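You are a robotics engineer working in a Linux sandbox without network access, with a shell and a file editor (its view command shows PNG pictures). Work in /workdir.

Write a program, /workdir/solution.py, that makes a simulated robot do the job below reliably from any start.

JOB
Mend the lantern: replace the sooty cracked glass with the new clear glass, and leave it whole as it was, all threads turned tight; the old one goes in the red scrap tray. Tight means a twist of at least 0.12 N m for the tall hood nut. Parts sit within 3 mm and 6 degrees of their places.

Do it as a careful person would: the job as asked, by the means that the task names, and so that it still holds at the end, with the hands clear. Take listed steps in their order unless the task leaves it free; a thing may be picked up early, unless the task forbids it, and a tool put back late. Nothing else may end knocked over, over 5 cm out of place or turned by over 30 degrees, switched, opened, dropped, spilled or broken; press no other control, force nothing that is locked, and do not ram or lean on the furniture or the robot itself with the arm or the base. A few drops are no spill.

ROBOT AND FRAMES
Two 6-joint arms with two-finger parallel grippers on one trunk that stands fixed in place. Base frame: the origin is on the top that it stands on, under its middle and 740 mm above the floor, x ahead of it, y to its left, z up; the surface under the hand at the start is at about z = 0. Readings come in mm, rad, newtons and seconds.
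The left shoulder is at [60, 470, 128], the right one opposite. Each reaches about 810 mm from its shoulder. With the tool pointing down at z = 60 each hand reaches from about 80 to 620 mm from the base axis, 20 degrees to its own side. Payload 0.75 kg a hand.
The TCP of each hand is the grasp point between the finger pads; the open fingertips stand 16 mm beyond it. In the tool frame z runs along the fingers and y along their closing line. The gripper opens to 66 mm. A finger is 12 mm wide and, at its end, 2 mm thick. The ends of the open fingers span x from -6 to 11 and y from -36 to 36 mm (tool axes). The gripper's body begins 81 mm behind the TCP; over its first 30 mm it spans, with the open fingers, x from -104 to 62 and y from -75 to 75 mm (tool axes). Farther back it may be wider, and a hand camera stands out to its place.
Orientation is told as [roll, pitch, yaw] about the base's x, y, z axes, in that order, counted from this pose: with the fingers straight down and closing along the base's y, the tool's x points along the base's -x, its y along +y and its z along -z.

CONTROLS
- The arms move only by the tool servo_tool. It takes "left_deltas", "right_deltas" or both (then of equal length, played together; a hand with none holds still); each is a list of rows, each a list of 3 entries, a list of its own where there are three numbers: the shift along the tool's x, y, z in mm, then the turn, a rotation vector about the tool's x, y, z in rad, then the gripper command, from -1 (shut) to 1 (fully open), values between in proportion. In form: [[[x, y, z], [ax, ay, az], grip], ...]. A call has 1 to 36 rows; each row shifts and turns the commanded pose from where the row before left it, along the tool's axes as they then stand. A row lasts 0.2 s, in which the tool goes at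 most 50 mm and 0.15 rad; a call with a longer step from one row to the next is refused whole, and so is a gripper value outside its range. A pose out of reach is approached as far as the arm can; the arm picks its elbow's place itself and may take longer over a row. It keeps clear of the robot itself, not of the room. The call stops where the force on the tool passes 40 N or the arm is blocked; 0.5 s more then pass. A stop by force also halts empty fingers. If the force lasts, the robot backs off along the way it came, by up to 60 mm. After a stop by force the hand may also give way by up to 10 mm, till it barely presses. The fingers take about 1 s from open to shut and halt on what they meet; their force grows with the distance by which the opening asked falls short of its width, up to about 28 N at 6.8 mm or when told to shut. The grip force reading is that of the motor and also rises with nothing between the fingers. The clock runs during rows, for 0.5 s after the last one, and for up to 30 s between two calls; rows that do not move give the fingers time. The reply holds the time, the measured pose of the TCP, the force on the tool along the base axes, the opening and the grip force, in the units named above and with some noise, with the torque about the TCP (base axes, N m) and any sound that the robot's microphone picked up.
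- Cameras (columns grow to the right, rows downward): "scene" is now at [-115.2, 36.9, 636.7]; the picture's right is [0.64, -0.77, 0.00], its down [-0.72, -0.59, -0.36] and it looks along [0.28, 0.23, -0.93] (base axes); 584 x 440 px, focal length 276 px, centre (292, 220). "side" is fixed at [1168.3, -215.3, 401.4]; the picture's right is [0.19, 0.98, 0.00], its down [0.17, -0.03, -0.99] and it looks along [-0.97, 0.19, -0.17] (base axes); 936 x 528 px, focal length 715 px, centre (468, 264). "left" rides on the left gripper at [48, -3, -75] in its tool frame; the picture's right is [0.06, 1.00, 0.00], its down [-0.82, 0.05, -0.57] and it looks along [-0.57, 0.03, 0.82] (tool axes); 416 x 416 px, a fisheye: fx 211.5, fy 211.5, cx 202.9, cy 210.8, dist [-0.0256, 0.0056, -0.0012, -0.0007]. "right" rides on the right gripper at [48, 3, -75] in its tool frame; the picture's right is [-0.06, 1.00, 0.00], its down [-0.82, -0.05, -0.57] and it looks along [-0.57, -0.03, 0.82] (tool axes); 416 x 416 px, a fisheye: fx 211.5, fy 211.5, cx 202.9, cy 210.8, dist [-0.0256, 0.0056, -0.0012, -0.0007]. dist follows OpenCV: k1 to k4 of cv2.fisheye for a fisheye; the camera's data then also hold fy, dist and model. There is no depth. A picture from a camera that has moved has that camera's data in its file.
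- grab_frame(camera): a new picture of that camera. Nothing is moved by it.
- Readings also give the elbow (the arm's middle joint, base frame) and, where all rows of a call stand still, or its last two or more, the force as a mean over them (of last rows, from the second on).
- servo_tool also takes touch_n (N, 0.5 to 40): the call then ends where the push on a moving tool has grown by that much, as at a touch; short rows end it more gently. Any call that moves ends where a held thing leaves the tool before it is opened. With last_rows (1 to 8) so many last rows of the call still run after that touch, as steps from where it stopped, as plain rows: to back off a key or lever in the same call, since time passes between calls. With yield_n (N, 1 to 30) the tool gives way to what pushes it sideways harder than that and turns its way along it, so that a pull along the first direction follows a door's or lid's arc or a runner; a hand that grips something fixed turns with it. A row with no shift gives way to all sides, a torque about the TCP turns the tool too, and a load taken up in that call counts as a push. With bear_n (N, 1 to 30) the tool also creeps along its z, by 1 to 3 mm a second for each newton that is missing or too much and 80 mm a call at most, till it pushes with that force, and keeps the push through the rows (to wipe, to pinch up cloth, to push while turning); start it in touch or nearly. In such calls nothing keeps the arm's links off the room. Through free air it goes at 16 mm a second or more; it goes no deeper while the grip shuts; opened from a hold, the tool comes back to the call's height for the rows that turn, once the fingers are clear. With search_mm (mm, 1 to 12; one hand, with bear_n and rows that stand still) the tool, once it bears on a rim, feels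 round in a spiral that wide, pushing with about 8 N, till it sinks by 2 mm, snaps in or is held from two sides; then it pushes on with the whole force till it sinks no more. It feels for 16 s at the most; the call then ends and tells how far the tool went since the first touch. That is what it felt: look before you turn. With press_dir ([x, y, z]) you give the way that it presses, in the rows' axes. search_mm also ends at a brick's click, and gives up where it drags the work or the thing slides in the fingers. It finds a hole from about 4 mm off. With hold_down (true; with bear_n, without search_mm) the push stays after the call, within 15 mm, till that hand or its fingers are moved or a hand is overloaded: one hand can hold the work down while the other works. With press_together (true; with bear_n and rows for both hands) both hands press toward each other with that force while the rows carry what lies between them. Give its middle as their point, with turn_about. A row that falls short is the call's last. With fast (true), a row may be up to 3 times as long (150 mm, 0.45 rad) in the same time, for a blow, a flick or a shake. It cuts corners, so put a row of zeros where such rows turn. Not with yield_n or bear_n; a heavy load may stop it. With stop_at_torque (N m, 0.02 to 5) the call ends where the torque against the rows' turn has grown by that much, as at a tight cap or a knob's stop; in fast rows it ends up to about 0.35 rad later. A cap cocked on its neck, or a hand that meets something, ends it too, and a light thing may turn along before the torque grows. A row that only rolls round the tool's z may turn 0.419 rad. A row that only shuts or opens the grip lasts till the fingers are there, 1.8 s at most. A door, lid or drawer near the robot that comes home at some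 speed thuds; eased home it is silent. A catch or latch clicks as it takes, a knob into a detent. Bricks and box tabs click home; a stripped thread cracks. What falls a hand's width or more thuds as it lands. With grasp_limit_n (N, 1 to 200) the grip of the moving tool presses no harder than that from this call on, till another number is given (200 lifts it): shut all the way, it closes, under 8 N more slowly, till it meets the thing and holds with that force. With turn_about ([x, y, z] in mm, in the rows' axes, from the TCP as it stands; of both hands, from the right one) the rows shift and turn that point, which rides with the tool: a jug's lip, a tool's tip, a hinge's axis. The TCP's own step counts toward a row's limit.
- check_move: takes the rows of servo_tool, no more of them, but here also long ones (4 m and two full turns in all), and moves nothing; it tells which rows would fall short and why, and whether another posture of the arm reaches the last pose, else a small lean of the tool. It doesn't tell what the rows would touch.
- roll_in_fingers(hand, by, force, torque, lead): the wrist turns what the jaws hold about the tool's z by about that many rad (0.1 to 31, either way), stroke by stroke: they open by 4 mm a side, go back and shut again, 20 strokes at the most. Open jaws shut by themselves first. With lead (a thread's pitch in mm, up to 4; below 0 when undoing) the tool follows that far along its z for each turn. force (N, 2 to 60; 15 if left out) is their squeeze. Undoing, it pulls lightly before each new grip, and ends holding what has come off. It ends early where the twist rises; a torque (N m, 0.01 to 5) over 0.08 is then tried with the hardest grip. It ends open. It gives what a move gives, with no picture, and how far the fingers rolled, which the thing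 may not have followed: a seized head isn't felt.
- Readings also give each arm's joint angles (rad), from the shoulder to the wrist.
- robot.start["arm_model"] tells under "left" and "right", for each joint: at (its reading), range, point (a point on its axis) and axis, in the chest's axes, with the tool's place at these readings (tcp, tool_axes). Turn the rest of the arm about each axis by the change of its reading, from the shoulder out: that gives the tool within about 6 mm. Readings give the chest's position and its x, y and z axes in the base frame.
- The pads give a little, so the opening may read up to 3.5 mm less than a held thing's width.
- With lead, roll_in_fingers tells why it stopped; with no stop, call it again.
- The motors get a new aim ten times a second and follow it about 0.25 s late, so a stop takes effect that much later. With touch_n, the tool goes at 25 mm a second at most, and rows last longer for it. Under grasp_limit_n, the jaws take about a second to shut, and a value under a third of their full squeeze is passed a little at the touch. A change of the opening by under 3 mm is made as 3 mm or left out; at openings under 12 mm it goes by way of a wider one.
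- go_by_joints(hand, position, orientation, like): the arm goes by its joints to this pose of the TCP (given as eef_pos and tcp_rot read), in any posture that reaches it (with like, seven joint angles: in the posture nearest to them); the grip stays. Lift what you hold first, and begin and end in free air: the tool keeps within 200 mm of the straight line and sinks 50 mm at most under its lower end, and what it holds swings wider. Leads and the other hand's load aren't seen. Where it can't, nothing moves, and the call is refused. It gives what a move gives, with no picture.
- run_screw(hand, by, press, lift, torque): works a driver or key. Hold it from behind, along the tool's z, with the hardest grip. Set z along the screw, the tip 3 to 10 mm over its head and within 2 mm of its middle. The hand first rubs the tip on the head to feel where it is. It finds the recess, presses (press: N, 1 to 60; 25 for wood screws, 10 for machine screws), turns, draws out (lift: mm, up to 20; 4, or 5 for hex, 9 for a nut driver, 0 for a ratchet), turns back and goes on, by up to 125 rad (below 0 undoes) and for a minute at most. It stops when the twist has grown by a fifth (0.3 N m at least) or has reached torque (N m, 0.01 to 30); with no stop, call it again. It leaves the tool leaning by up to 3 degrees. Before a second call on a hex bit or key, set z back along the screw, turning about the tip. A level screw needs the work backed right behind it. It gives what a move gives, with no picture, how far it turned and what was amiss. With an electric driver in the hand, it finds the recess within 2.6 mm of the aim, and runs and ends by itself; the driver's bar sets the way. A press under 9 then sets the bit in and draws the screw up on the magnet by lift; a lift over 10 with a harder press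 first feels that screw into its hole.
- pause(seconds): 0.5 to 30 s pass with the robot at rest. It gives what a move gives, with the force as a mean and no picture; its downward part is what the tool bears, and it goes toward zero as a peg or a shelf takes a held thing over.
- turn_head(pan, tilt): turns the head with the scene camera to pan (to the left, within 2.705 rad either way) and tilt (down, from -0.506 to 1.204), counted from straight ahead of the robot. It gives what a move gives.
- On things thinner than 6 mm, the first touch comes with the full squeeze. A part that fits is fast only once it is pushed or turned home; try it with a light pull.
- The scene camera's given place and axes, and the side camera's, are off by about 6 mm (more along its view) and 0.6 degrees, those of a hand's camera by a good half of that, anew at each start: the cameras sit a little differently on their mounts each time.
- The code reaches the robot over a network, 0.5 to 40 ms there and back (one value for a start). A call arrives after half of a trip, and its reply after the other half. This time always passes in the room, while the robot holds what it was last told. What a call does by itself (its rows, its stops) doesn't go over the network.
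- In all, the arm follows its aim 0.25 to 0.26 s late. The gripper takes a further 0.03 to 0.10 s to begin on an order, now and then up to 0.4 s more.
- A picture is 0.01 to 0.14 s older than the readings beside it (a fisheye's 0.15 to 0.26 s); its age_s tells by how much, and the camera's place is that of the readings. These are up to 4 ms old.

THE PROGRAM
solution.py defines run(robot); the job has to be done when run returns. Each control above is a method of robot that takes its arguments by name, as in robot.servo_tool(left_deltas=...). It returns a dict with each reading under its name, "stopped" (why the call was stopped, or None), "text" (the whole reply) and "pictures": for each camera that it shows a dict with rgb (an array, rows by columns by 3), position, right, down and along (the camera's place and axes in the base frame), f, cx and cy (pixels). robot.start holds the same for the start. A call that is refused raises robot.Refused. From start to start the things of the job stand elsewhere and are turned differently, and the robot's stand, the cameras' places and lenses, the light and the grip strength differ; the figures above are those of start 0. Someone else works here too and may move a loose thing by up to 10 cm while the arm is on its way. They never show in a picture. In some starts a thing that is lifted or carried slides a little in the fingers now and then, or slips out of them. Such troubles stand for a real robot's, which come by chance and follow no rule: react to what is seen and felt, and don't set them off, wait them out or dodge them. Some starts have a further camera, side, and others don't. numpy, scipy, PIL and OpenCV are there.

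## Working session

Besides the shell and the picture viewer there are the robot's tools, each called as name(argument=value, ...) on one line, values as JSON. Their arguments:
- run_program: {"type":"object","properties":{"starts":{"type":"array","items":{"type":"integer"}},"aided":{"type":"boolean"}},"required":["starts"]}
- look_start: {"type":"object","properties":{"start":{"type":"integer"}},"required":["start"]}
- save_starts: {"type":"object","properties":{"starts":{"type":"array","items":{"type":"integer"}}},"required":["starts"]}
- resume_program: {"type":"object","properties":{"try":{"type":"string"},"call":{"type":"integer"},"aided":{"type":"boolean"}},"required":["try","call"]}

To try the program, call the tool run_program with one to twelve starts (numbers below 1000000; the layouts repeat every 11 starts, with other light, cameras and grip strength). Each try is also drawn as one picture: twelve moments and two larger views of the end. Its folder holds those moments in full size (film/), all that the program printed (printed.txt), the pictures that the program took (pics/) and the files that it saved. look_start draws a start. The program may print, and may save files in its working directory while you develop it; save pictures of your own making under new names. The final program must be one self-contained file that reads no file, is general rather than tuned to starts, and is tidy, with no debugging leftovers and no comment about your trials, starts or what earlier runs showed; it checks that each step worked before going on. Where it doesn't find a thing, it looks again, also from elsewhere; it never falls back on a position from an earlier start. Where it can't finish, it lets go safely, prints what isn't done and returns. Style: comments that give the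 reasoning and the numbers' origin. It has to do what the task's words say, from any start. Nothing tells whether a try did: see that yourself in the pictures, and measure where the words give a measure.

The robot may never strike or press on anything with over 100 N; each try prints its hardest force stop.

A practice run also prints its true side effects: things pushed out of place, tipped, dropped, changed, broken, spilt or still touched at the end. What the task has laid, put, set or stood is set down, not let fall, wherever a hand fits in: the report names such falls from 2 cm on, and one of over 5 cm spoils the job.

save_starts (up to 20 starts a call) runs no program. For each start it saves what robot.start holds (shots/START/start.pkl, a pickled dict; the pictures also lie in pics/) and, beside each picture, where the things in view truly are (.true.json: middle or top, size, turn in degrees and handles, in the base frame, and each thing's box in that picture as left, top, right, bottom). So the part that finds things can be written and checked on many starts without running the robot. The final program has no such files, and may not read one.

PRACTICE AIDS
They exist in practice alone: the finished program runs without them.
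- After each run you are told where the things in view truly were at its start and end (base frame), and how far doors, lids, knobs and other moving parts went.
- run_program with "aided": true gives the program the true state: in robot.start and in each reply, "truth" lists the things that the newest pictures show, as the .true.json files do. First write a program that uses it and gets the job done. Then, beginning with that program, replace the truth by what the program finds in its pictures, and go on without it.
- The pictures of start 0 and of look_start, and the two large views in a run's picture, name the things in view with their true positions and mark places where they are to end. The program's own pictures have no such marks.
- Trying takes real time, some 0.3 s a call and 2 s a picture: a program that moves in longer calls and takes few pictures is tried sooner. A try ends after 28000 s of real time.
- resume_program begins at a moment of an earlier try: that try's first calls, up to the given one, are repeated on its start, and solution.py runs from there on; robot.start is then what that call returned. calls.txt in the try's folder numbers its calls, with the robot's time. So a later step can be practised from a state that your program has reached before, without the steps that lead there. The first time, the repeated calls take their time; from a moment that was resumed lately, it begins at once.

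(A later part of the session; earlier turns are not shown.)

```bash
cd /workdir; cat src/50_room.py; sed -n 1,300p src/60_job.py
```

```text
# ----------------------------------------------------------------------------------------------
# The room: where things are, the ways between them, and the free places on the table.
# ----------------------------------------------------------------------------------------------

class Thing:
    """One thing of the job.  Its pose is where it was last seen or left, None while it is in a hand."""

    def __init__(self, name, kind, stud=0.0):
        self.name, self.kind, self.stud = name, kind, stud      # stud: its x on the lantern
        self.pose, self.mounted = None, False
        self.rest = kind.height         # the height of its top over the table while it is not on the lantern
        self.rise = 0.0                 # how far it stands above its seat while it is on the lantern
        self.doubt = 0.0                # how far from its pose it may be, as long as no camera has seen it

    def slot(self, rise=None):
        """Its pose in the lantern's frame."""
        return pose([self.stud, 0, self.kind.seat - TANK.height + (self.rise if rise is None else rise)])

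    def columns(self):
        """Upright cylinders that enclose it: rows of x, y, radius, bottom and top."""
        solids = self.kind.shape.solids or [(0.0, self.kind.radius, 0.0, 0.0)]
        tops = apply(self.pose, [(x, 0, high) for x, _, _, high in solids])
        return [(x, y, solid[1] + self.doubt, 0.0, z) for (x, y, z), solid in zip(tops, solids)]


def rod(a, b, radius):
    """A slanted rod as a row of upright cylinders."""
    return [(x, y, radius, z - radius, z + radius) for x, y, z in np.linspace(a, b, int(norm(b - a) / radius) + 2)]


class Room:
    # The hand as balls (x, y, z, radius in the tool frame): slide rail, motor, camera and wrist.  They cover
    # the gripper's stated extent, and what the side camera shows of the rest.
    HAND = np.array([(0, 55, -85, 32), (0, -55, -85, 32), (0, 0, -85, 38), (-78, 0, -108, 36), (-40, 0, -115, 30),
                     (50, 0, -80, 18), (0, 0, -140, 36), (0, 0, -195, 40)], float)
    MARGIN = 35.0       # wanted between the arm and all else: an arm not yet calibrated is up to 25 mm off
    CELL = 10.0         # the table map's grid

    def __init__(self, robot, arms, things):
        self.robot, self.arms, self.things = robot, arms, things
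        # The head's mast, which leans back, and the arms' feet: plate, turret and the box behind it.
        self.fixed = [(0, 0, 50, 0, 50), (0, 0, 32, 0, 90)] + rod(90.0 * UP, np.array([-160.0, 0, 560]), 20.0)
        for x, y, _ in (arm.links.shoulder for arm in arms):
            self.fixed += [(x, y, 105, 0, 14), (x, y, 68, 0, 80), (x - 135, y, 70, 0, 58)]
        g = np.arange(-620, 621, self.CELL)
        self.grid = np.dstack(np.meshgrid(g, g, indexing="ij"))
        self.bare = np.zeros(self.grid.shape[:2], bool)         # where the table is known to be bare

    # -- the view from the head

    def overview(self, pans=(0.0, 1.3, -1.3)):
        """Pictures of the head camera; at its steepest tilt three of them cover all that the arms reach."""
        pictures = []
        for pan in pans:
            self.robot.turn_head(pan=pan, tilt=1.2)
            self.robot.pause(seconds=0.5)
            pictures.append(Picture(self.robot.grab_frame(camera="scene")["pictures"]["scene"]))
        return pictures

    def map_table(self, pictures):
        """Note the bare table, and the leaflet's stand, which is the one tall thing that is not of the job."""
        ground = np.dstack([self.grid, np.zeros(self.bare.shape)])
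        views = [picture.share(table_green, ground) for picture in pictures]
        self.bare = sum(match * seen for match, seen in views) > 0.45 * np.maximum(sum(seen for _, seen in views), 1)
        score, stand = LEAFLET.find(pictures, (0, 0, 0), 480, 10.0, np.arange(0, 2 * np.pi, 0.06))
        if score > 0.45:
            sheet = apply(stand, leaflet_points(np.linspace(-200, 200, 15), np.linspace(20, 265, 7)))
            self.fixed += [(x, y, 22, 0, z + 10) for x, y, z in sheet]

    def add_to_map(self, picture):
        """A hand camera sees the table behind what hides it from the head."""
        match, seen = picture.share(table_green, np.dstack([self.grid, np.zeros(self.bare.shape)]))
        self.bare |= seen & (match > 0.6) & (norm(self.grid - picture.pose[:2, 3]) < 300)

    # -- keeping clear

    def obstacles(self, arm, skip=()):
        columns = list(self.fixed)
        for thing in self.things:
            if thing.pose is not None and thing not in skip:
                columns += thing.columns()
        for other in self.arms:
            if other is not arm and other not in skip:
                elbow, wrist, tool = other.links.chain(other.q)
                columns += rod(other.links.shoulder, elbow, 45.0) + rod(elbow, wrist, 45.0)
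                columns += rod(wrist, tool[:3, 3] + 50 * UP, 90.0)
        return np.array(columns, float)

    def balls(self, arm, q):
        """Forearm, hand, fingers and load at the readings q: rows of x, y, z and radius."""
        elbow, wrist, tool = arm.links.chain(q + arm.cal.error(q))
        y = arm.width / 2
        hand = np.vstack([self.HAND, [(0, s * (y + dy), z, r) for s in (-1, 1) for dy, z, r in ((14, -40, 22), (0, 8, 8))]])
        if arm.load:
            kind = arm.load.kind
            rims = apply(arm.grasp, circles((0, kind.radius - 4), 4 - kind.height, 12))
            hand = np.vstack([hand, np.column_stack([rims, np.full(len(rims), 4.0)])])
        middles = np.vstack([np.linspace(elbow, wrist, 6), apply(tool, hand[:, :3])])
        return np.column_stack([middles, np.r_[np.full(6, 35.0), hand[:, 3]]])

    def gaps(self, arm, joints, skip=()):
        """For each set of readings, the least distance from the arm to anything else."""
        c = self.obstacles(arm, skip)
        b = np.array([self.balls(arm, q) for q in joints])[:, :, None]
        beside = np.hypot(b[..., 0] - c[:, 0], b[..., 1] - c[:, 1]) - c[:, 2]
        above = np.maximum(b[..., 2] - c[:, 4], c[:, 3] - b[..., 2])
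        apart = np.hypot(np.maximum(beside, 0), np.maximum(above, 0)) + np.minimum(np.maximum(beside, above), 0)
        return (apart - b[..., 3]).min(axis=(1, 2))

    def route(self, arm, goal):
        """Readings that lead to the tool pose goal: up, across (drawn in toward the shoulder if need be), down."""
        start = arm.tool
        ends = [arm.q, arm.cal.readings_for(goal)]
        if not arm.links.allows(ends[1]):
            raise Trouble("a place is out of the %s arm's reach" % arm.side)
        far = norm(goal[:3, 3] - start[:3, 3]) > 130

        def raised(T, z, within):
            for r in np.arange(min(arm.distance(T[:3, 3]), within), 130, -10):
                q = arm.cal.readings_for(pose([*(arm.links.shoulder[:2] + r * heading(arm.azimuth(T[:3, 3]))), z], T[:3, :3]))
                if arm.links.allows(q):
                    return [q]
            return []

        best = (-np.inf, None)
        level = max(start[2, 3], goal[2, 3], 170.0 * far)       # on a longer way, above all that lies on the table
        for lift, within in itertools.product((0, 25, 55, 90, 140, 200), (600, 400, 300, 210)):
            z = level + lift
            keys = ends[:1] + raised(start, z, 600) + raised(start, z, within) + raised(goal, z, within)
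            keys += raised(goal, z, 600) + ends[1:]
            joints = [arm.q]
            for q in keys[1:]:      # a row takes 0.2 s: these steps make 160 mm a second at a middling reach
                n = int(np.ceil((np.abs(q - joints[-1]) / [0.07, 0.07, 0.07, 0.1, 0.1, 0.12]).max() - 0.05))
                joints += list(np.linspace(joints[-1], q, n + 1)[1:])
            joints = joints[1:] or ends[1:]
            gaps = self.gaps(arm, [arm.q] + joints)
            places = np.array([arm.cal.true_pose(q)[:3, 3] for q in [arm.q] + joints])
            # Near its two ends a way cannot be much clearer than they are.
            wanted = np.minimum.reduce([np.full(len(gaps), self.MARGIN)] + [
                gaps[i] - 3 + 0.3 * np.maximum(norm(places - places[i]) - 40, 0) for i in (0, -1)])
            spare = (gaps - wanted).min()
            if spare >= 0:
                return joints
            if gaps.min() > min(gaps[0] - 3, gaps[-1] - 3, 8):
                best = max(best, (spare, joints), key=lambda option: option[0])
        if best[1] is None:
            raise Trouble("the %s arm has no clear way" % arm.side)
        return best[1]

    def travel(self, arm, goal):
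        for _ in range(3):
            if not arm.follow(self.route(arm, goal)):
                return
            arm.go(moved(arm.tool, 20 * UP))
        raise Trouble("the %s arm is held up on its way" % arm.side)

    def stow(self, arm):
        """Out of the other arm's way and of the head camera's view: straight ahead of its own shoulder."""
        T = pointing_down(arm.links.shoulder + [240, 0, 200], 0.0)
        if norm(arm.tool[:3, 3] - T[:3, 3]) > 30:
            self.travel(arm, T)

    # -- free places

    def free_places(self, thing, arms, near, kept=()):
        """Places to set a thing down, the best first: in reach of these arms, near a point, off the discs kept."""
        bare = self.bare.copy()
        for x, y, r in [c[:3] for c in self.obstacles(arms[0], skip=[thing]) if c[3] < 60] + list(kept):
            bare &= norm(self.grid - (x, y)) > r
        room = cv2.distanceTransform(np.pad(bare, 1).astype(np.uint8), cv2.DIST_L2, 5)[1:-1, 1:-1] * self.CELL
        room -= thing.kind.radius
        # 30 mm cover the map's error and the open fingers; more is better, as someone may move things about.
        merit = np.where(room > 30, np.minimum(room, 70) / 40, -np.inf) - norm(self.grid - near[:2]) / 300
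        for arm in arms:
            out = self.grid - arm.links.shoulder[:2]
            merit -= 6 / len(arms) * ramp(norm(out), 470, 640) + 2 * ramp(norm(out), 260, 200)
            merit[(norm(out) < 200) | (norm(out) > 640) | (np.abs(np.arctan2(out[..., 1], out[..., 0])) > 2.7)] = -np.inf
        while merit.max() > -np.inf:
            place = self.grid.reshape(-1, 2)[merit.argmax()]
            merit[norm(self.grid - place) < 25] = -np.inf
            yield place

# ----------------------------------------------------------------------------------------------
# The job.
# ----------------------------------------------------------------------------------------------

TURNS = np.arange(-12, 12) * np.pi / 12     # the ways round in which a thing may be gripped
# How far a thing that stands on its support may be from a near guess: x, y, z, the two tilts, the turn.
STANDING = np.array([3.0, 3.0, 1.0, 0.006, 0.006, 0.05])
LEANING = np.array([3.0, 3.0, 2.0, 0.08, 0.08, 0.05])
IN_HAND = np.array([1.5, 1.5, 1.5, 0.015, 0.015, 0.015])
UNCALIBRATED = np.array([5.0, 5.0, 5.0, 0.06, 0.06, 0.06])
SURE = 0.6          # the support from which a fit is believed: true ones have 0.7 or more, chance ones under 0.5
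TRAY_FLOOR = 4.0
# How far over its seat a part meets what guides it: the seat ring's top for the glass, else the studs' tops.
ENTRY = {GLASS: 5.0, COLLAR: 13.0, HOOD: 10.0, NUT: 7.0}
# How far the hand steps aside (tool axes) for the camera to see the studs past a part that it holds.
ASIDE = {GLASS: (0, 0, 0), COLLAR: (0, 40, 0), HOOD: (0, 90, 0), NUT: (-18, 0, 0)}
PITCH = 0.8         # of the studs' thread, from the nut's rise per turn
THREAD = 5.4        # the nut's rise at which it comes free


class Job:
    def __init__(self, robot):
        self.arms = [Arm(robot, "left"), Arm(robot, "right")]
        self.lantern, self.tray, self.board = Thing("lantern", TANK), Thing("tray", TRAY), Thing("board", BOARD)
        self.old, self.new = Thing("old glass", GLASS), Thing("new glass", GLASS)
        self.collar, self.hood = Thing("collar", COLLAR), Thing("hood", HOOD)
        self.nuts = [Thing("first nut", NUT, STUD_X), Thing("second nut", NUT, -STUD_X)]
        self.parts = [self.old, self.new, self.collar, self.hood] + self.nuts
        for part in self.parts:
            part.mounted = part is not self.new
        self.room = Room(robot, self.arms, self.parts + [self.lantern, self.tray, self.board])
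        self.main = None        # the arm nearer to the lantern

    # -- what is known

    def shape_of(self, thing):
        if thing is not self.lantern:
            return thing.kind.shape
        return Shape(TANK.shape, *[p.kind.shape.at(*p.slot()[[0, 2], 3]) for p in self.parts if p.mounted])

    def record(self, thing, place):
        """Note where a thing is.  One that looks the same when turned is taken to have turned the least."""
        if thing.kind.period and thing.pose is not None:
            turn = yaw_of(place) - yaw_of(thing.pose)
            place = place @ pose(R=rot_z(wrap(turn, thing.kind.period) - turn))
        thing.pose, thing.doubt = place, 0.0
        for part in self.parts:
            if thing is self.lantern and part.mounted:
                part.pose = place @ part.slot()

    def survey(self):
        """Find the lantern, the tray and the board from the head, by their colours."""
        for arm in sorted(self.arms, key=lambda a: -abs(a.tool[1, 3])):
            self.room.stow(arm)
        pictures, wanted = [], [(self.lantern, HOOD, HOOD.seat), (self.tray, TRAY, 25.0), (self.board, BOARD, 8.0)]
        for pans in ((0.0, 1.3, -1.3), (0.6, 2.2, -2.2, -0.6)):
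            pictures += self.room.overview(pans)
            for thing, kind, z in wanted:
                turns = np.arange(0, kind.period, 0.1) if kind is not HOOD else (0.0,)
                score, place = kind.pattern.find(pictures, (0, 0, z), 560, 5.0, turns)
                note('survey', thing.name, score, place[:3, 3], np.degrees(yaw_of(place)))  #D
                if score > 0.45:
                    self.record(thing, upright(place[:2, 3], thing.rest, yaw_of(place)))
            missing = [thing.name for thing, _, _ in wanted if thing.pose is None]
            if not missing:
                break
        else:
            raise Trouble("not found: " + ", ".join(missing))
        self.room.map_table(pictures)
        # The clear glass hardly shows from the head.  It is on or by its board, where the hand will look for it.
        self.new.rest = BOARD.height + GLASS.height
        self.new.pose, self.new.doubt = upright(self.board.pose[:2, 3], self.new.rest), 90.0
        self.main = min(self.arms, key=lambda arm: arm.distance(self.lantern.pose[:3, 3]))

    # -- looking with the hand

    def look(self, arm):
        """A picture of the hand camera.  What the hand holds is measured in it, and then left out of it."""
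        picture = arm.look()
        if arm.load:
            shape, guess = arm.load.kind.shape, arm.tool @ arm.grasp
            fit = locate(picture, shape, guess, IN_HAND, offsets(2.0, 1.0))
            if fit.support < SURE:      # it has slid in the fingers
                fit = locate(picture, shape, guess, UNCALIBRATED, offsets(10.0, 1.0, np.arange(-12.0, 5.0, 2.0)),
                             (7, 5, 3, 2, 1.5))
            note('  held', arm.load.name, fit.support, fit.seen, twist(inv(guess) @ fit.place) * DEG, arm.width)  #D
            if fit.support > 0.5:
                arm.grasp = inv(arm.tool) @ fit.place
            picture.cover_shape(shape, inv(picture.pose) @ arm.tool @ arm.grasp)
        return picture

    def near_fit(self, picture, thing):
        """Fit a thing close to where it was last."""
        guess, spread = upright(thing.pose[:2, 3], thing.rest, yaw_of(thing.pose)), STANDING
        if thing.kind is GLASS:         # it may stand with its rim on the edge of the board
            guess, spread = thing.pose, LEANING
        turns = (-0.05, 0.0, 0.05) if thing.kind.period else (0.0,)
        return locate(picture, self.shape_of(thing), guess, spread, offsets(5.0, 1.0, turns=turns))

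    def far_fit(self, picture, thing, half=130.0, spread=STANDING, heights=(0.0,)):
        """Search a picture for a thing that may have been moved and turned."""
        shape, kind = self.shape_of(thing), thing.kind
        guess = upright(thing.pose[:2, 3], thing.rest, yaw_of(thing.pose))
        others = [t.pose[:2, 3] for t in self.parts if t is not thing and t.pose is not None and t.kind is kind]
        rings = shape.only(True)
        if kind is GLASS:
            spread, heights = LEANING, (-7.0, 0.0) if thing is self.new else heights
        if thing is self.lantern and self.hood.mounted:
            starts = [moved(HOOD.pattern.find([picture], (guess @ self.hood.slot())[:3, 3], half, 3.0, heights=heights)[1],
                            -self.hood.slot()[:3, 3])]
        elif kind.pattern:
            turns = (0.0,) if rings.curves else np.arange(0, kind.period, 0.06)
            starts = [kind.pattern.find([picture], guess[:3, 3], half, 2.0, turns, heights, others)[1]]
        else:
            starts = [picture.pose @ T for T in search(picture, rings, inv(picture.pose) @ guess,
                                                       offsets(half, 2.0, heights), 8)]
        fits = []
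        for start in starts:
            if rings.curves:
                start = locate(picture, rings, start, spread, offsets(4.0, 1.0), reaches=(7, 5, 3, 2)).place
            if rings.curves and kind.period:
                start = picture.pose @ search(picture, shape.only(False), inv(picture.pose) @ start,
                                              offsets(turns=np.arange(0, kind.period, 0.02)), 1)[0]
            fits.append(locate(picture, shape, start, spread, offsets(2.0, 1.0), reaches=(7, 5, 3, 2, 1.5)))
        return max(fits, key=lambda f: f.support * min(f.seen, 30) * all(norm(f.place[:2, 3] - p) > 15 for p in others))

    def spot(self, arm, thing):
        """Take a picture and look for a thing where it should be, then all round.  Gives how far it was off, or None."""
        picture = self.look(arm)
        whole = self.lantern if thing.mounted else thing
        fit = self.near_fit(picture, whole)
        note('near', whole.name, fit.support, fit.seen, twist(inv(whole.pose) @ fit.place) * DEG, fit.place[:3, 3])  #D
        if fit.support < SURE or fit.seen < 15:
            fit = self.far_fit(picture, whole, 130.0 + whole.doubt / 2)
            note('far', whole.name, fit.support, fit.seen, fit.place[:3, 3], np.degrees(tilt_of(fit.place)))  #D
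        if fit.support < SURE or fit.seen < 15:
            return None
        before = thing.pose
        self.record(whole, fit.place)
        if thing.mounted:       # it has some play on the lantern, and a nut has its own height
            own = locate(picture, thing.kind.shape, thing.pose, [0.7, 0.7, 1.5, 0.004, 0.004, 0.01],
                         offsets(heights=np.arange(-3.0, 7.0)))
            note('  own', thing.name, own.support, own.seen, twist(inv(fit.place @ thing.slot(0)) @ own.place) * DEG)  #D
            if own.support > 0.5:
                thing.pose, thing.rise = own.place, (inv(fit.place @ thing.slot(0.0)) @ own.place)[2, 3]
        return norm(thing.pose[:2, 3] - before[:2, 3])

    def viewpoint(self, arm, p, ahead, height, turn=0.0, lean=0.0, aside=0.0):
        """A tool pose over the point p, drawn back where that is out of reach; None where there is no room."""
        way = arm.azimuth(p)
        out = max(arm.distance(p) + ahead, 175.0)
        for back, higher in itertools.product((0, 20, 40, 70, 100, 140), (0, 40)):
            xy = arm.links.shoulder[:2] + (out - back) * heading(way) + aside * heading(way + np.pi / 2)
            T = pointing_down([*xy, p[2] + height + higher], arm.azimuth(xy) + turn, lean)
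            if out - back >= 175 and arm.reaches(T) and self.room.gaps(arm, [arm.cal.readings_for(T)])[0] > 25:
                return T
        return None

    def find(self, arm, thing):
        """Find a thing with the hand camera: from over its last place, else from other sides and higher up."""
        self.use(arm)
        for ahead, aside, height, turn in ((0, 0, 75, 0), (-60, 0, 130, 0), (20, 70, 130, 0.8), (20, -70, 130, -0.8),
                                           (70, 0, 130, 0), (-110, 60, 110, 0), (-110, -60, 110, 0), (0, 0, 60, 1.5)):
            whole = self.lantern if thing.mounted else thing
            T = self.viewpoint(arm, whole.pose[:3, 3], ahead, height + whole.doubt / 2, turn, aside=aside)
            if T is not None:
                self.room.travel(arm, T)
                if self.spot(arm, thing) is not None:
                    return
        raise Trouble("the %s is not to be found" % thing.name)

    def use(self, arm):
        for other in self.arms:
            if other is not arm:
                self.room.stow(other)

    def calibrate(self, arm, mark):
        """Teach an arm its own errors by looking at its fingers, and at one thing from several poses."""
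        self.use(arm)
        arm.cal.begin(mark.pose)
        for width in (66, 30, 66):
            arm.open_to(width)
            arm.look_at_fingers()
        note('fingers', len(arm.cal.fingers), arm.cal.values[6:9])  #D
        # Ahead, height, turn, lean: first from well above, as the arm may be 25 mm off; the leaning view tells
        # the forearm's errors from the wrist's, the turned ones the wrist's from the camera's.
        views = [(-30, 130, 0, 0), (-120, 90, 0, 0.3), (0, 75, 0, 0), (0, 75, 1.3, 0), (0, 75, -1.3, 0), (-60, 120, 0.6, 0),
                 (-70, 90, -0.6, 0.2), (40, 100, 0, -0.15)]
        low = 45 * (mark.rest < 100)        # a flat thing is larger, and fills the picture from farther off
        for ahead, height, turn, lean in views * 3:
            T = self.viewpoint(arm, mark.pose[:3, 3], ahead, height + low, turn, lean)
            if T is None:
                continue
            self.room.travel(arm, T)
            picture, known = arm.look(), len(arm.cal.sightings)
            fit = locate(picture, self.shape_of(mark), mark.pose, UNCALIBRATED, offsets(6.0, 1.5), reaches=(7, 5, 3, 2, 1.5))
            if known < 2 or fit.support < 0.7:
                fit = max(fit, self.far_fit(picture, mark, 140.0, UNCALIBRATED, np.arange(-28.0, 29.0, 7.0)),
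                          key=lambda f: f.support)
            note('sight', mark.name, fit.support, fit.seen, twist(inv(mark.pose) @ fit.place) * DEG)  #D
            if fit.support < SURE or fit.seen < 60:
                continue
            shift = norm(fit.place[:2, 3] - mark.pose[:2, 3])
            self.record(mark, fit.place)
            if not known or shift > (25 if known == 1 else 8):      # more than is left of the arm's error: it was moved
                start = arm.cal.mark()[:2, 3] if not known and shift < 45 else mark.pose[:2, 3]
                arm.cal.begin(upright(start, mark.rest, yaw_of(mark.pose)))
            fit.pose = inv(picture.pose) @ mark.pose
            worst = arm.cal.saw_mark(arm.q, fit)
            self.record(mark, arm.cal.mark())
            if known >= 2:
                self.room.add_to_map(picture)
            note('  cal', worst, np.degrees(arm.cal.values[:6]), arm.cal.values[6:9], mark.pose[:3, 3])  #D
            if len(arm.cal.sightings) >= 6:
                if worst < 6:
                    arm.calibrated = True
                    return
                arm.cal.begin(mark.pose)
        raise Trouble("the %s arm gets no steady view of the %s" % (arm.side, mark.name))

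    # -- choosing how to take a thing

    def place_at(self, thing, goal):
        """A thing's pose at a goal, which is the lantern, the tray or a point of the table."""
        if goal is self.lantern:
            return goal.pose @ thing.slot(0.0)
        if goal is self.tray:
            return upright(goal.pose[:2, 3], TRAY_FLOOR + thing.kind.height)
        return upright(goal, thing.kind.height)

    @staticmethod
    def lift(kind, on_lantern):
        """How far a thing is lifted straight up: over the tray's rim, or 10 mm over what it passes on the lantern."""
        if not on_lantern:
            return 35.0
        return (COLLAR.seat if kind is HOOD else TANK.height) + 10.0 - (kind.seat - kind.height)

    def efforts(self, arm, thing, place, on_lantern, lean):
        """For each of TURNS, how awkward it is to hold a thing at this place and to lift it clear; inf if impossible."""
        kind = thing.kind
        grips = [place @ pointing_down([0, 0, kind.grip_z], turn, lean) for turn in TURNS]
        low, high = ([arm.cal.readings_for(moved(T, z * UP)) for T in grips] for z in (-5, self.lift(kind, on_lantern) + 5))
        possible = np.array([arm.links.allows(a) and arm.links.allows(b) for a, b in zip(low, high)])
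        skip = [thing, self.other(arm)] + (self.assembly() if on_lantern else [self.tray, self.board] * (kind is GLASS))
        gap = self.room.gaps(arm, low, skip)
        # On the lantern the fingers close across the line of the studs: the camera then sees both, and beside
        # the glass the fingers have room for 45 degrees either way.
        across = np.abs(np.sin(TURNS)) * (on_lantern and kind is not NUT)
        effort = np.abs(np.array(low)[:, 5]) + 6 * ramp(gap, 35, 8) + 4 * lean + 3 * across
        return np.where(possible & (gap > 8) & (across < (0.72 if kind is GLASS else 2)), effort, np.inf)

    def best_grip(self, arm, thing, goal, source=None):
        """The least effort to take a thing to a goal, and the turn and lean of the grip for it."""
        options, keyed = [], goal is self.lantern and thing.kind.period
        start = (thing.pose, thing.mounted) if source is None else (self.place_at(thing, source), False)
        for lean in (0.0, 0.2, 0.4) if thing.kind is GLASS else (0.0,):     # leaning out adds 40 and 80 mm of reach
            leaving = self.efforts(arm, thing, self.place_at(thing, goal), goal is self.lantern, lean)
            total = self.efforts(arm, thing, *start, lean) + (leaving if keyed else leaving.min())
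            options.append((total.min(), TURNS[total.argmin()], lean))
        return min(options)

    def assembly(self):
        return [self.lantern] + [part for part in self.parts if part.mounted]

    def other(self, arm):
        return self.arms[arm is self.arms[0]]

    def handover(self, thing, goal, giver):
        """A place where one arm can leave a thing for the other, or None."""
        options = [(self.best_grip(giver, thing, p)[0] + self.best_grip(self.other(giver), thing, goal, p)[0] + 0.1 * i, i, p)
                   for i, p in zip(range(14), self.room.free_places(thing, self.arms, self.lantern.pose[:3, 3]))]
        return min(options)[2] if options and min(options)[0] < np.inf else None

    def parking(self, arm, thing):
        """A place on the table for a part.  Room is kept for handing over, and for the larger parts to come."""
        middle, kept = self.lantern.pose[:3, 3], []
        if self.other(arm).distance(middle) > 500 and thing.kind is not GLASS:
            kept += [(*p, 60.0) for _, p in zip(range(1), self.room.free_places(self.old, self.arms, middle + [150, 0, 0]))]
        for part in (self.hood, self.collar):
            if part.mounted and part.kind.radius > thing.kind.radius:
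                kept += [(*p, 70.0) for _, p in zip(range(1), self.room.free_places(part, [arm], middle, kept))]
        for spared in (kept, []):
            for _, p in zip(range(30), self.room.free_places(thing, [arm], middle, spared)):
                if self.efforts(arm, thing, self.place_at(thing, p), False, 0.0).min() < 1.0:
                    return p
        raise Trouble("there is no room for the %s" % thing.name)

    # -- taking and leaving

    def take(self, arm, thing, goal):
        """Grip a thing that has just been seen, and lift it clear.  Gives whether the hand has it."""
        kind = thing.kind
        if not kind.period and not thing.mounted:       # a round thing's turn counts from the arm's own direction
            thing.pose = thing.pose @ pose(R=rot_z(arm.azimuth(thing.pose[:3, 3]) - yaw_of(thing.pose)))
        effort, turn, lean = self.best_grip(arm, thing, goal)
        note('grip', thing.name, effort, turn, lean)  #D
        if effort == np.inf:
            return False
        grip = pointing_down([0, 0, kind.grip_z], turn, lean)
```

```bash
cd /workdir; sed -n 300,570p src/60_job.py; cat dev/harness.py dev/all.py dev/build.sh dev/lib.py dev/show.py
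```

```text
        grip = pointing_down([0, 0, kind.grip_z], turn, lean)
        if not self.reach_round(arm, thing, lambda: thing.pose @ grip):
            return False
        arm.shut(kind.squeeze)
        status(arm, 'shut')  #D
        if abs(arm.width - kind.width) > 4:
            self.withdraw(arm, kind)
            return False
        arm.turn, arm.lean_out = turn, lean
        self.carry_off(arm, thing)
        return True

    def reach_round(self, arm, thing, grip):
        """Bring the open fingers down round a thing, to the tool pose grip(), with a last look from just above."""
        kind = thing.kind
        hover = 28.0 - kind.grip_z + 13 * (thing.mounted and kind is GLASS)     # fingertips 12 mm over it, or over the studs
        arm.open_to(kind.opening)
        self.room.travel(arm, moved(grip(), hover * UP))
        off = self.spot(arm, thing)
        if off is None or off > 8:
            return False
        arm.settle(moved(grip(), hover * UP), within=1.0, heights=4.0)
        if arm.go(grip(), 6.0, touch_n=20):
            self.withdraw(arm, kind)
            return False
        arm.settle(grip(), (0, 0, 8), 0.6)
        return True

    def withdraw(self, arm, kind):
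        """Open, and go up till the fingertips are over what they held."""
        arm.load = None
        arm.open_to(kind.opening)
        arm.go(moved(arm.tool, (30.0 - kind.grip_z) * UP), 6.0)

    def carry_off(self, arm, thing):
        arm.load, arm.grasp = thing, inv(arm.tool) @ thing.pose
        height = self.lift(thing.kind, thing.mounted) - thing.rise * thing.mounted
        thing.pose, thing.mounted = None, False
        arm.go(moved(arm.tool, height * UP), 4.0)
        self.look(arm)

    def leave(self, arm, goal, turn=None):
        """Set what the hand holds down at a goal and let go.  Gives whether it went down all the way."""
        thing, kind, guided = arm.load, arm.load.kind, goal is self.lantern
        if guided and kind.period:
            turn = arm.turn
        elif turn is None:
            turn = TURNS[self.efforts(arm, thing, self.place_at(thing, goal), guided, arm.lean_out).argmin()]

        def place():
            return self.place_at(thing, goal) @ pose(R=rot_z(turn - arm.turn))

        def tool(height):
            return moved(place() @ inv(arm.grasp), height * UP)

        top, entry = self.lift(kind, guided), ENTRY[kind] if guided else 0.0
        for _ in range(5):
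            if isinstance(goal, Thing):
                if not self.sight_past(arm, goal, lambda: tool(top + 3)):
                    continue
            self.room.travel(arm, tool(top))
            if not guided:
                self.look(arm)
            if top > entry + 16:
                arm.settle(tool(top), within=1.0, heights=4.0)
                arm.go(tool(entry + 12), 6.0, touch_n=20)
                if guided:
                    self.spot(arm, goal)
            bottom = apply(arm.grasp, (0, 0, -kind.height))
            height = arm.lower(tool(0.0), bottom, entry, 0.3 if guided else 2.0, STUD_X * bool(guided and kind.period))
            status(arm, 'lowered %s' % height)  #D
            if height < (5.0 if not guided else THREAD + 1.0 if kind is NUT else 2.0):
                thing.pose, thing.mounted, thing.rise = arm.tool @ arm.grasp, guided, height * guided
                thing.rest = self.place_at(thing, goal)[2, 3]
                return True
            arm.go(moved(arm.tool, (top - height) * UP), 4.0)
        return False

    def sight_past(self, arm, goal, over):
        """Look at a goal past what the hand holds, from beside the tool pose over().  Gives whether it is still there."""
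        shift = np.array(ASIDE[arm.load.kind] if goal is self.lantern else (0, 70, 0))
        views = [moved(over(), over()[:3, :3] @ (shift * [1, s, 1]) * [1, 1, 0]) for s in (1, -1)]
        views = [T for T in views if arm.reaches(T)] or [over()]
        gaps = self.room.gaps(arm, [arm.cal.readings_for(T) for T in views], self.assembly())
        self.room.travel(arm, views[np.argmax(np.minimum(gaps, 50) - [0.01 * arm.distance(T[:3, 3]) for T in views])])
        off = self.spot(arm, goal)
        if off is None:
            self.find(arm, goal)
        return off is not None and off < 8

    def bring(self, thing, goal=None):
        """Take a thing to the lantern, to the tray, or (with no goal) to a free place on the table."""
        for _ in range(8):
            arm, stop = self.main, goal
            if goal is None:
                stop = self.parking(arm, thing)
            else:
                arm, stop = self.choose_arm(thing, goal)
            note('bring', thing.name, arm.side, getattr(stop, 'name', stop))  #D
            if not arm.calibrated:
                self.calibrate(arm, self.tray if thing is self.old else self.board)
            if stop is self.tray:
                self.find(arm, stop)
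            self.find(arm, thing)
            if not self.take(arm, thing, stop):
                continue
            if not self.leave(arm, stop):
                stop = self.parking(arm, thing)
                if not self.leave(arm, stop):
                    break
            self.withdraw(arm, thing.kind)
            if self.spot(arm, thing) is None:
                self.find(arm, thing)
            note('left', thing.name, thing.pose[:3, 3], thing.rise, truth(thing))  #D
            if goal is None or stop is goal and self.arrived(thing, goal):
                return
        raise Trouble("the %s does not get to its place" % thing.name)

    def choose_arm(self, thing, goal):
        """The arm for a thing's next move, and where it takes it: to the goal, or to where the other arm takes over."""
        efforts = [self.best_grip(arm, thing, goal)[0] + 2 * (not arm.calibrated) for arm in self.arms]
        if min(efforts) < np.inf:
            return self.arms[int(np.argmin(efforts))], goal
        giver = min(self.arms, key=lambda arm: arm.distance(thing.pose[:3, 3]))
        stop = self.handover(thing, goal, giver)
        if stop is None:
            raise Trouble("no way is found to get the %s to the %s" % (thing.name, goal.name))
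        return giver, stop

    def arrived(self, thing, goal):
        off = apply(inv(self.place_at(thing, goal)), thing.pose[:3, 3])
        return norm(off) < 2.5 if goal is self.lantern else norm(off[:2]) < 24

    # -- the nuts

    def sweep(self, arm, nut):
        """The least and the greatest yaw between which the hand can turn freely over a nut."""
        p = self.place_at(nut, self.lantern)[:3, 3] + NUT.grip_z * UP
        yaws = arm.azimuth(p) + np.linspace(-2.7, 2.7, 37)      # the wrist's range, less its reading's error
        free = self.room.gaps(arm, [arm.cal.readings_for(pointing_down(p, yaw)) for yaw in yaws], self.assembly() + [nut]) > 15
        runs = [[yaw for yaw, _ in run] for clear, run in itertools.groupby(zip(yaws, free), key=lambda pair: pair[1]) if clear]
        longest = max(runs, key=len, default=[])
        if len(longest) < 6:
            raise Trouble("there is no room to turn the " + nut.name)
        return longest[0], longest[-1]

    def grip_nut(self, arm, nut, end, squeeze):
        """Shut the fingers squarely on a nut on its stud, at one end of the sweep.  Gives the sweep's angle."""
        for _ in range(5):
            yaws = self.sweep(arm, nut)

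            def grip():
                return pointing_down(nut.pose[:3, 3] + NUT.grip_z * UP, yaws[end])

            if norm(arm.tool[:3, 3] - grip()[:3, 3]) < 5:       # still round it from the last stroke
                arm.open_to(NUT.opening)
                arm.roll(arm.links.sign * (arm.cal.readings_for(grip())[5] - arm.q[5]))
            else:
                self.find(arm, nut)
                yaws = self.sweep(arm, nut)
                if not self.reach_round(arm, nut, grip):
                    continue
            # A few newtons sideways shift the whole lantern, so every stroke starts from a new look.
            off = self.spot(arm, nut)
            if off is not None and off < 4:
                miss = arm.settle(grip(), (0, 0, 8), 0.45)
                arm.shut(squeeze)
                note('gripped', nut.name, 'miss', miss, 'rise', nut.rise, 'w', arm.width, truth(nut), truth(self.lantern))  #D
                if abs(arm.width - NUT.width) < 4:
                    return yaws[1] - yaws[0]
            self.withdraw(arm, NUT)
        raise Trouble("the %s cannot be gripped" % nut.name)

    def unscrew(self, arm, nut):
        """Turn a nut off its stud, and lift it."""
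        angle = self.grip_nut(arm, nut, 0, 15)
        for i in range(4):  #D
            arm.roll(-0.03)  #D
            note('break %.3f' % arm.steady_twist(), 'wind %.4f' % (arm.command[5] - arm.q[5]))  #D
            angle -= 0.03  #D
        turned = 0.0
        for _ in range(60):
            arm.roll(-angle)
            turned += angle / (2 * np.pi)
            if turned * PITCH > THREAD and nut.rise > THREAD - 2:
                # A nut that is free rises from the hood as far as the hand does; else the lantern comes along.
                self.spot(arm, nut)
                rise, z = nut.rise, arm.tool[2, 3]
                arm.go(moved(arm.tool, 6 * UP), 2.0)
                self.spot(arm, nut)
                note('lift test', nut.rise - rise, arm.tool[2, 3] - z)  #D
                if nut.rise - rise > max(0.6 * (arm.tool[2, 3] - z), 1.5):
                    arm.turn, arm.lean_out = wrap(yaw_of(arm.tool @ pose(R=FINGERS_DOWN)) - yaw_of(nut.pose)), 0.0
                    return self.carry_off(arm, nut)
                arm.go(moved(arm.tool, (z - arm.tool[2, 3]) * UP), 2.0)
            angle = self.grip_nut(arm, nut, 0, NUT.squeeze)
        raise Trouble("the %s does not come off" % nut.name)

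    def set_on(self, arm, nut):
        for _ in range(4):
            self.find(arm, nut)
            if self.take(arm, nut, self.lantern):
                low, high = self.sweep(arm, nut)
                if self.leave(arm, self.lantern, high - yaw_of(self.lantern.pose)):
                    arm.load = None
                    self.spot(arm, nut)
                    arm.roll(high - low)
                    self.spot(arm, nut)
                    note('on', truth(nut))  #D
                    return
                raise Trouble("the %s does not go on" % nut.name)

    def run_down(self, arm, nut):
        for _ in range(14):
            angle = self.grip_nut(arm, nut, 1, 6)
            if nut.rise > 1.6:
                arm.roll(angle)
                status(arm, 'stroke')  #D
                continue
            while angle > 0.3:
                arm.roll(0.3)
                angle -= 0.3
                tw = arm.steady_twist(3)
                note('slow %.3f' % tw, 'wind %.4f' % (arm.command[5] - arm.q[5]))  #D
                if tw > 0.06:
                    break
            else:
                continue
            break
        for squeeze in (6, 10, 20):  #D
            self.grip_nut(arm, nut, 1, squeeze)  #D
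            for i in range(8):  #D
                arm.roll(0.04 if squeeze > 10 else 0.1)  #D
                tw = arm.steady_twist()  #D
                note('tight', squeeze, '%.3f' % tw, 'wind %.4f' % (arm.command[5] - arm.q[5]), arm.force, arm.reply[arm.side + '_gripper_force'])  #D
                if tw > 0.22:  #D
                    break  #D
            self.spot(arm, nut)  #D
            note(truth(nut), truth(self.lantern))  #D
        self.withdraw(arm, NUT)

    # -- the whole

    def steps(self):
        yield "find the things", self.survey
        yield "look the lantern over", lambda: self.calibrate(self.main, self.lantern)
        for nut in self.nuts:
            yield "take off the " + nut.name, functools.partial(self.take_off, nut)
        for part in (self.hood, self.collar):
            yield "take off the " + part.name, functools.partial(self.bring, part)
        yield "put the old glass in the tray", functools.partial(self.bring, self.old, self.tray)
        for part in (self.new, self.collar, self.hood):
            yield "put on the " + part.name, functools.partial(self.bring, part, self.lantern)
        for nut in self.nuts:
            yield "put on the " + nut.name, functools.partial(self.set_on, self.main, nut)
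            yield "tighten the " + nut.name, functools.partial(self.run_down, self.main, nut)

    def take_off(self, nut):
        self.unscrew(self.main, nut)
        if not self.leave(self.main, self.parking(self.main, nut)):
            raise Trouble("the %s cannot be set down" % nut.name)
        self.withdraw(self.main, NUT)
        self.spot(self.main, nut)
        note('left', nut.name, nut.pose[:3, 3], truth(nut))  #D
# development only: logs what the program sees and does
import pickle, time, traceback, re, os
LOG=open('log.txt','w',buffering=1)
DEG=np.array([1,1,1,57.3,57.3,57.3])
NOW={'t':0,'call':0,'pic':0,'truth':{},'job':None}
def note(*a):
    with np.printoptions(precision=1,suppress=True,linewidth=200):
        print('[%d %.0fs p%d]'%(NOW['call'],NOW['t'],NOW['pic']),*[('%.2f'%x if isinstance(x,float) else x) for x in a],file=LOG)
class Spy:
    def __init__(s,r): s._r=r; s.start=r.start; s.Refused=r.Refused
    def __getattr__(s,n):
        f=getattr(s._r,n)
        def g(**k):
            L=f(**k)
            NOW['call']+=1
            if 'time_s' in L: NOW['t']=L['time_s']
            if n=='pause' and not NOW.get('p'): NOW['p']=1;note(L['text'])
            if L.get('truth') and n=='grab_frame': NOW['truth']=L['truth']
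            if L.get('stopped'): note('STOP',n,{a:b for a,b in k.items() if 'deltas' not in a},L['stopped'][:150])
            extra=[l[:200] for l in L['text'].split('\n') if not l.startswith(('time_s','left_','right_','chest','head pan','taken','left joints','right joints','stopped','pictures','paused','waited'))]
            if extra and n not in('check_move','grab_frame','pause'): note('TEXT',n,extra)
            return L
        return g
NAMES={'lantern':'tank','tray':'red scrap','board':'board','old glass':'sooty','new glass':'new clear','collar':'collar','hood':'green hood'}
def truth(th):
    name=NAMES.get(th.name,'nut')
    return ' '.join('T(%d,%d,%d y%d t%d)'%(*t['centre'][:2],t['foot_top_z'][1],t['yaw'],t.get('tilt',0)) for t in (NOW['truth'] or []) if name in t['name'] and 'centre' in t)
_look=Arm.look
def look(self,*a,**k):
    p=_look(self,*a,**k); NOW['pic']+=1;j=NOW['job']
    pickle.dump(dict(n=NOW['pic'],side=self.side,rgb=p.rgb.astype(np.uint8),clear=np.packbits(p.clear>0.5),pose=p.pose,mount=self.cal.mount(),q=self.q,width=self.width,truth=NOW['truth'],
        load=self.load and self.load.name,grasp=self.grasp,things={t.name:(t.pose,t.mounted,t.rise,t.rest) for t in j.room.things},t=NOW['t']),open('pic%03d.pkl'%NOW['pic'],'wb'))
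    return p
Arm.look=look
def status(a,tag=''):
    T=a.tool; s=a.side
    note(tag,'p',T[:3,3],'tilt',np.degrees(T[:2,2]),'roll %.2f'%a.q[5],'F',a.force,'tw %.3f'%a.twisting,'w',a.width,a.reply[s+'_gripper_force'])
def save_state(j,i):
    arms=[{k:v for k,v in a.__dict__.items() if k not in('robot','links','cal','reply','load')}|{'load':a.load and a.load.name,'cal':{k:v for k,v in a.cal.__dict__.items() if k!='links'}} for a in j.arms]
    things=[{k:v for k,v in t.__dict__.items() if k!='kind'} for t in j.room.things]
    pickle.dump(dict(arms=arms,things=things,fixed=j.room.fixed,bare=j.room.bare,main=j.main and j.main.side,call=NOW['call']),open('state%02d.pkl'%i,'wb'))
def load_state(j,path):
    d=pickle.load(open(path,'rb'))
    for t,x in zip(j.room.things,d['things']): t.__dict__.update(x)
    for a,x in zip(j.arms,d['arms']):
        a.cal.__dict__.update(x.pop('cal'));a.__dict__.update(x);a.load=a.load and [t for t in j.room.things if t.name==a.load][0]
        if a.side==d['main']: j.main=a
    j.room.fixed,j.room.bare=d['fixed'],d['bare'];NOW['call']=d['call']
def drive(robot,resume=None,last=99):
    """resume=(run dir, step)"""
    j=NOW['job']=Job(Spy(robot));t0=time.time()
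    if resume: load_state(j,'/workdir/runs/%s/state%02d.pkl'%resume)
    try:
        for i,(name,step) in enumerate(j.steps()):
            if resume and i<resume[1]: continue
            save_state(j,i);note('STEP',i,name,'real %.0f cpu %.0f'%(time.time()-t0,time.process_time()))
            if i>last: break
            step()
        else: save_state(j,i+1);note('STEP',i+1,'END')
    except Exception as e:
        note(traceback.format_exc());print('failed',name,repr(e))
    return j
def run(robot): drive(robot)
#!/bin/bash
# usage: build.sh [experiment.py]   (without: the final file, with the development lines taken out)
cd /workdir
if [ -n "$1" ]; then cat src/*.py dev/harness.py "$1" > solution.py; else cat src/*.py | grep -v '#D$' > solution.py; fi
python3 -m py_compile solution.py
import sys,glob,pickle,numpy as np,cv2
sys.path.insert(0,'/workdir/dev')
exec("".join(l for f in sorted(glob.glob("/workdir/src/*.py")) for l in open(f) if not l.rstrip().endswith("#D")))
from mont import mont,plot
from PIL import Image
np.set_printoptions(precision=2,suppress=True,linewidth=200)
def rundir(run): return glob.glob('/workdir/runs/'+run+'*')[0] if '_' not in run else '/workdir/runs/'+run.replace('_','_start')
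def load(run,n):
    d=pickle.load(open(f'{rundir(run)}/pic{n:03d}.pkl','rb'));T=d['pose']
    if d['side']=='scene': p=Picture(dict(rgb=d['rgb'],right=T[:3,0],down=T[:3,1],along=T[:3,2],position=T[:3,3],f=d['f'],cx=292,cy=220))
    else: p=Picture(dict(rgb=d['rgb'],right=T[:3,0],down=T[:3,1],along=T[:3,2],position=T[:3,3],f=211.5,cx=202.9,cy=210.8,dist=[-0.0256,0.0056,-0.0012,-0.0007]))
    p.clear=np.unpackbits(d['clear'])[:p.clear.size].reshape(p.clear.shape).astype(np.float32);p.d=d
    return p
def tr(p,name): return [t for t in p.d['truth'] or [] if name in t['name']]
def draw(p,items,k=3,crop=None,gam=0.8):
    """items: (shape, pose in camera frame, colour)"""
    im=cv2.resize((255*(p.rgb/255)**gam).astype(np.uint8),None,fx=k,fy=k,interpolation=cv2.INTER_CUBIC);al=[]
    for sh,T,c in items:
        P=sh.in_sight(T)[0] if isinstance(sh,Shape) else sh
        uv=p.project(apply(T,P));al.append(uv)
        for u in uv[p.sees(uv)]: cv2.circle(im,tuple(np.round(((u+.5)*k-.5)*16).astype(int)),14,c,-1,cv2.LINE_AA,4)
    if crop is None: return im
    if np.isscalar(crop):
        al=np.vstack(al);m=(al.min(0)+al.max(0))/2;m=np.clip(m,crop/2,np.array(p.rgb.shape[1::-1])-crop/2).astype(int);crop=[m[0]-crop//2,m[1]-crop//2,m[0]+crop//2,m[1]+crop//2]
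    return im[int(crop[1]*k):int(crop[3]*k),int(crop[0]*k):int(crop[2]*k)]
def profile(pics,poses,rs,zs,at=(0,0)):
    a=np.linspace(0,2*np.pi,120,endpoint=False);R,Z=np.meshgrid(rs,zs)
    P=np.stack([at[0]+R[...,None]*np.cos(a),at[1]+R[...,None]*np.sin(a),Z[...,None]+0*a],-1);t=np.stack([-np.sin(a),np.cos(a),0*a],-1);tot=0
    for p,T in zip(pics,poses):
        uv=p.pixels(apply(T,P));al=p.pixels(apply(T,P+.1*t))-uv;al/=norm(al)[...,None]
        s=cv2.GaussianBlur(p.rgb,(0,0),.6);du,dv=(p.sample(uv,cv2.Sobel(s,cv2.CV_32F,*d,scale=1/8)) for d in((1,0),(0,1)))
        g=norm(du*al[...,1:]-dv*al[...,:1])-norm(du*al[...,:1]+dv*al[...,1:]);tot=tot+(p.sees(uv)*g/(np.abs(g)+10)).mean(-1)
    return tot/len(pics)
def peaks(m,rs,zs,n=10):
    from scipy.ndimage import maximum_filter
    i,j=np.nonzero(m==maximum_filter(m,(13,7)));o=np.argsort(-m[i,j])[:n]
    return [(round(float(rs[j[k]]),2),round(float(zs[i[k]]),2),round(float(m[i[k],j[k]]),2)) for k in o]
# usage: show.py run cols scale crop(x0,y0,x1,y1 or -) n n n ...
import sys,pickle,glob,numpy as np,cv2
sys.path.insert(0,'/workdir/dev');from mont import mont
run=glob.glob('/workdir/runs/'+sys.argv[1]+'*')[0] if not sys.argv[1].count('_') else '/workdir/runs/'+sys.argv[1].replace('_','_start')
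cols,k=int(sys.argv[2]),float(sys.argv[3]);cr=[0,0,416,416] if sys.argv[4]=='-' else list(map(int,sys.argv[4].split(',')))
ns=[]
for a in sys.argv[5:]: ns+=list(range(int(a.split('-')[0]),int(a.split('-')[-1])+1))
ims=[]
for n in ns:
    r=pickle.load(open(f'{run}/pic{n:03d}.pkl','rb'))['rgb'][cr[1]:cr[3],cr[0]:cr[2]]
    ims.append(cv2.resize((255*(r/255)**0.8).astype(np.uint8),None,fx=k,fy=k,interpolation=cv2.INTER_CUBIC if k>1 else cv2.INTER_AREA))
mont(ims,cols,'/workdir/dev/m.png',ns)
```

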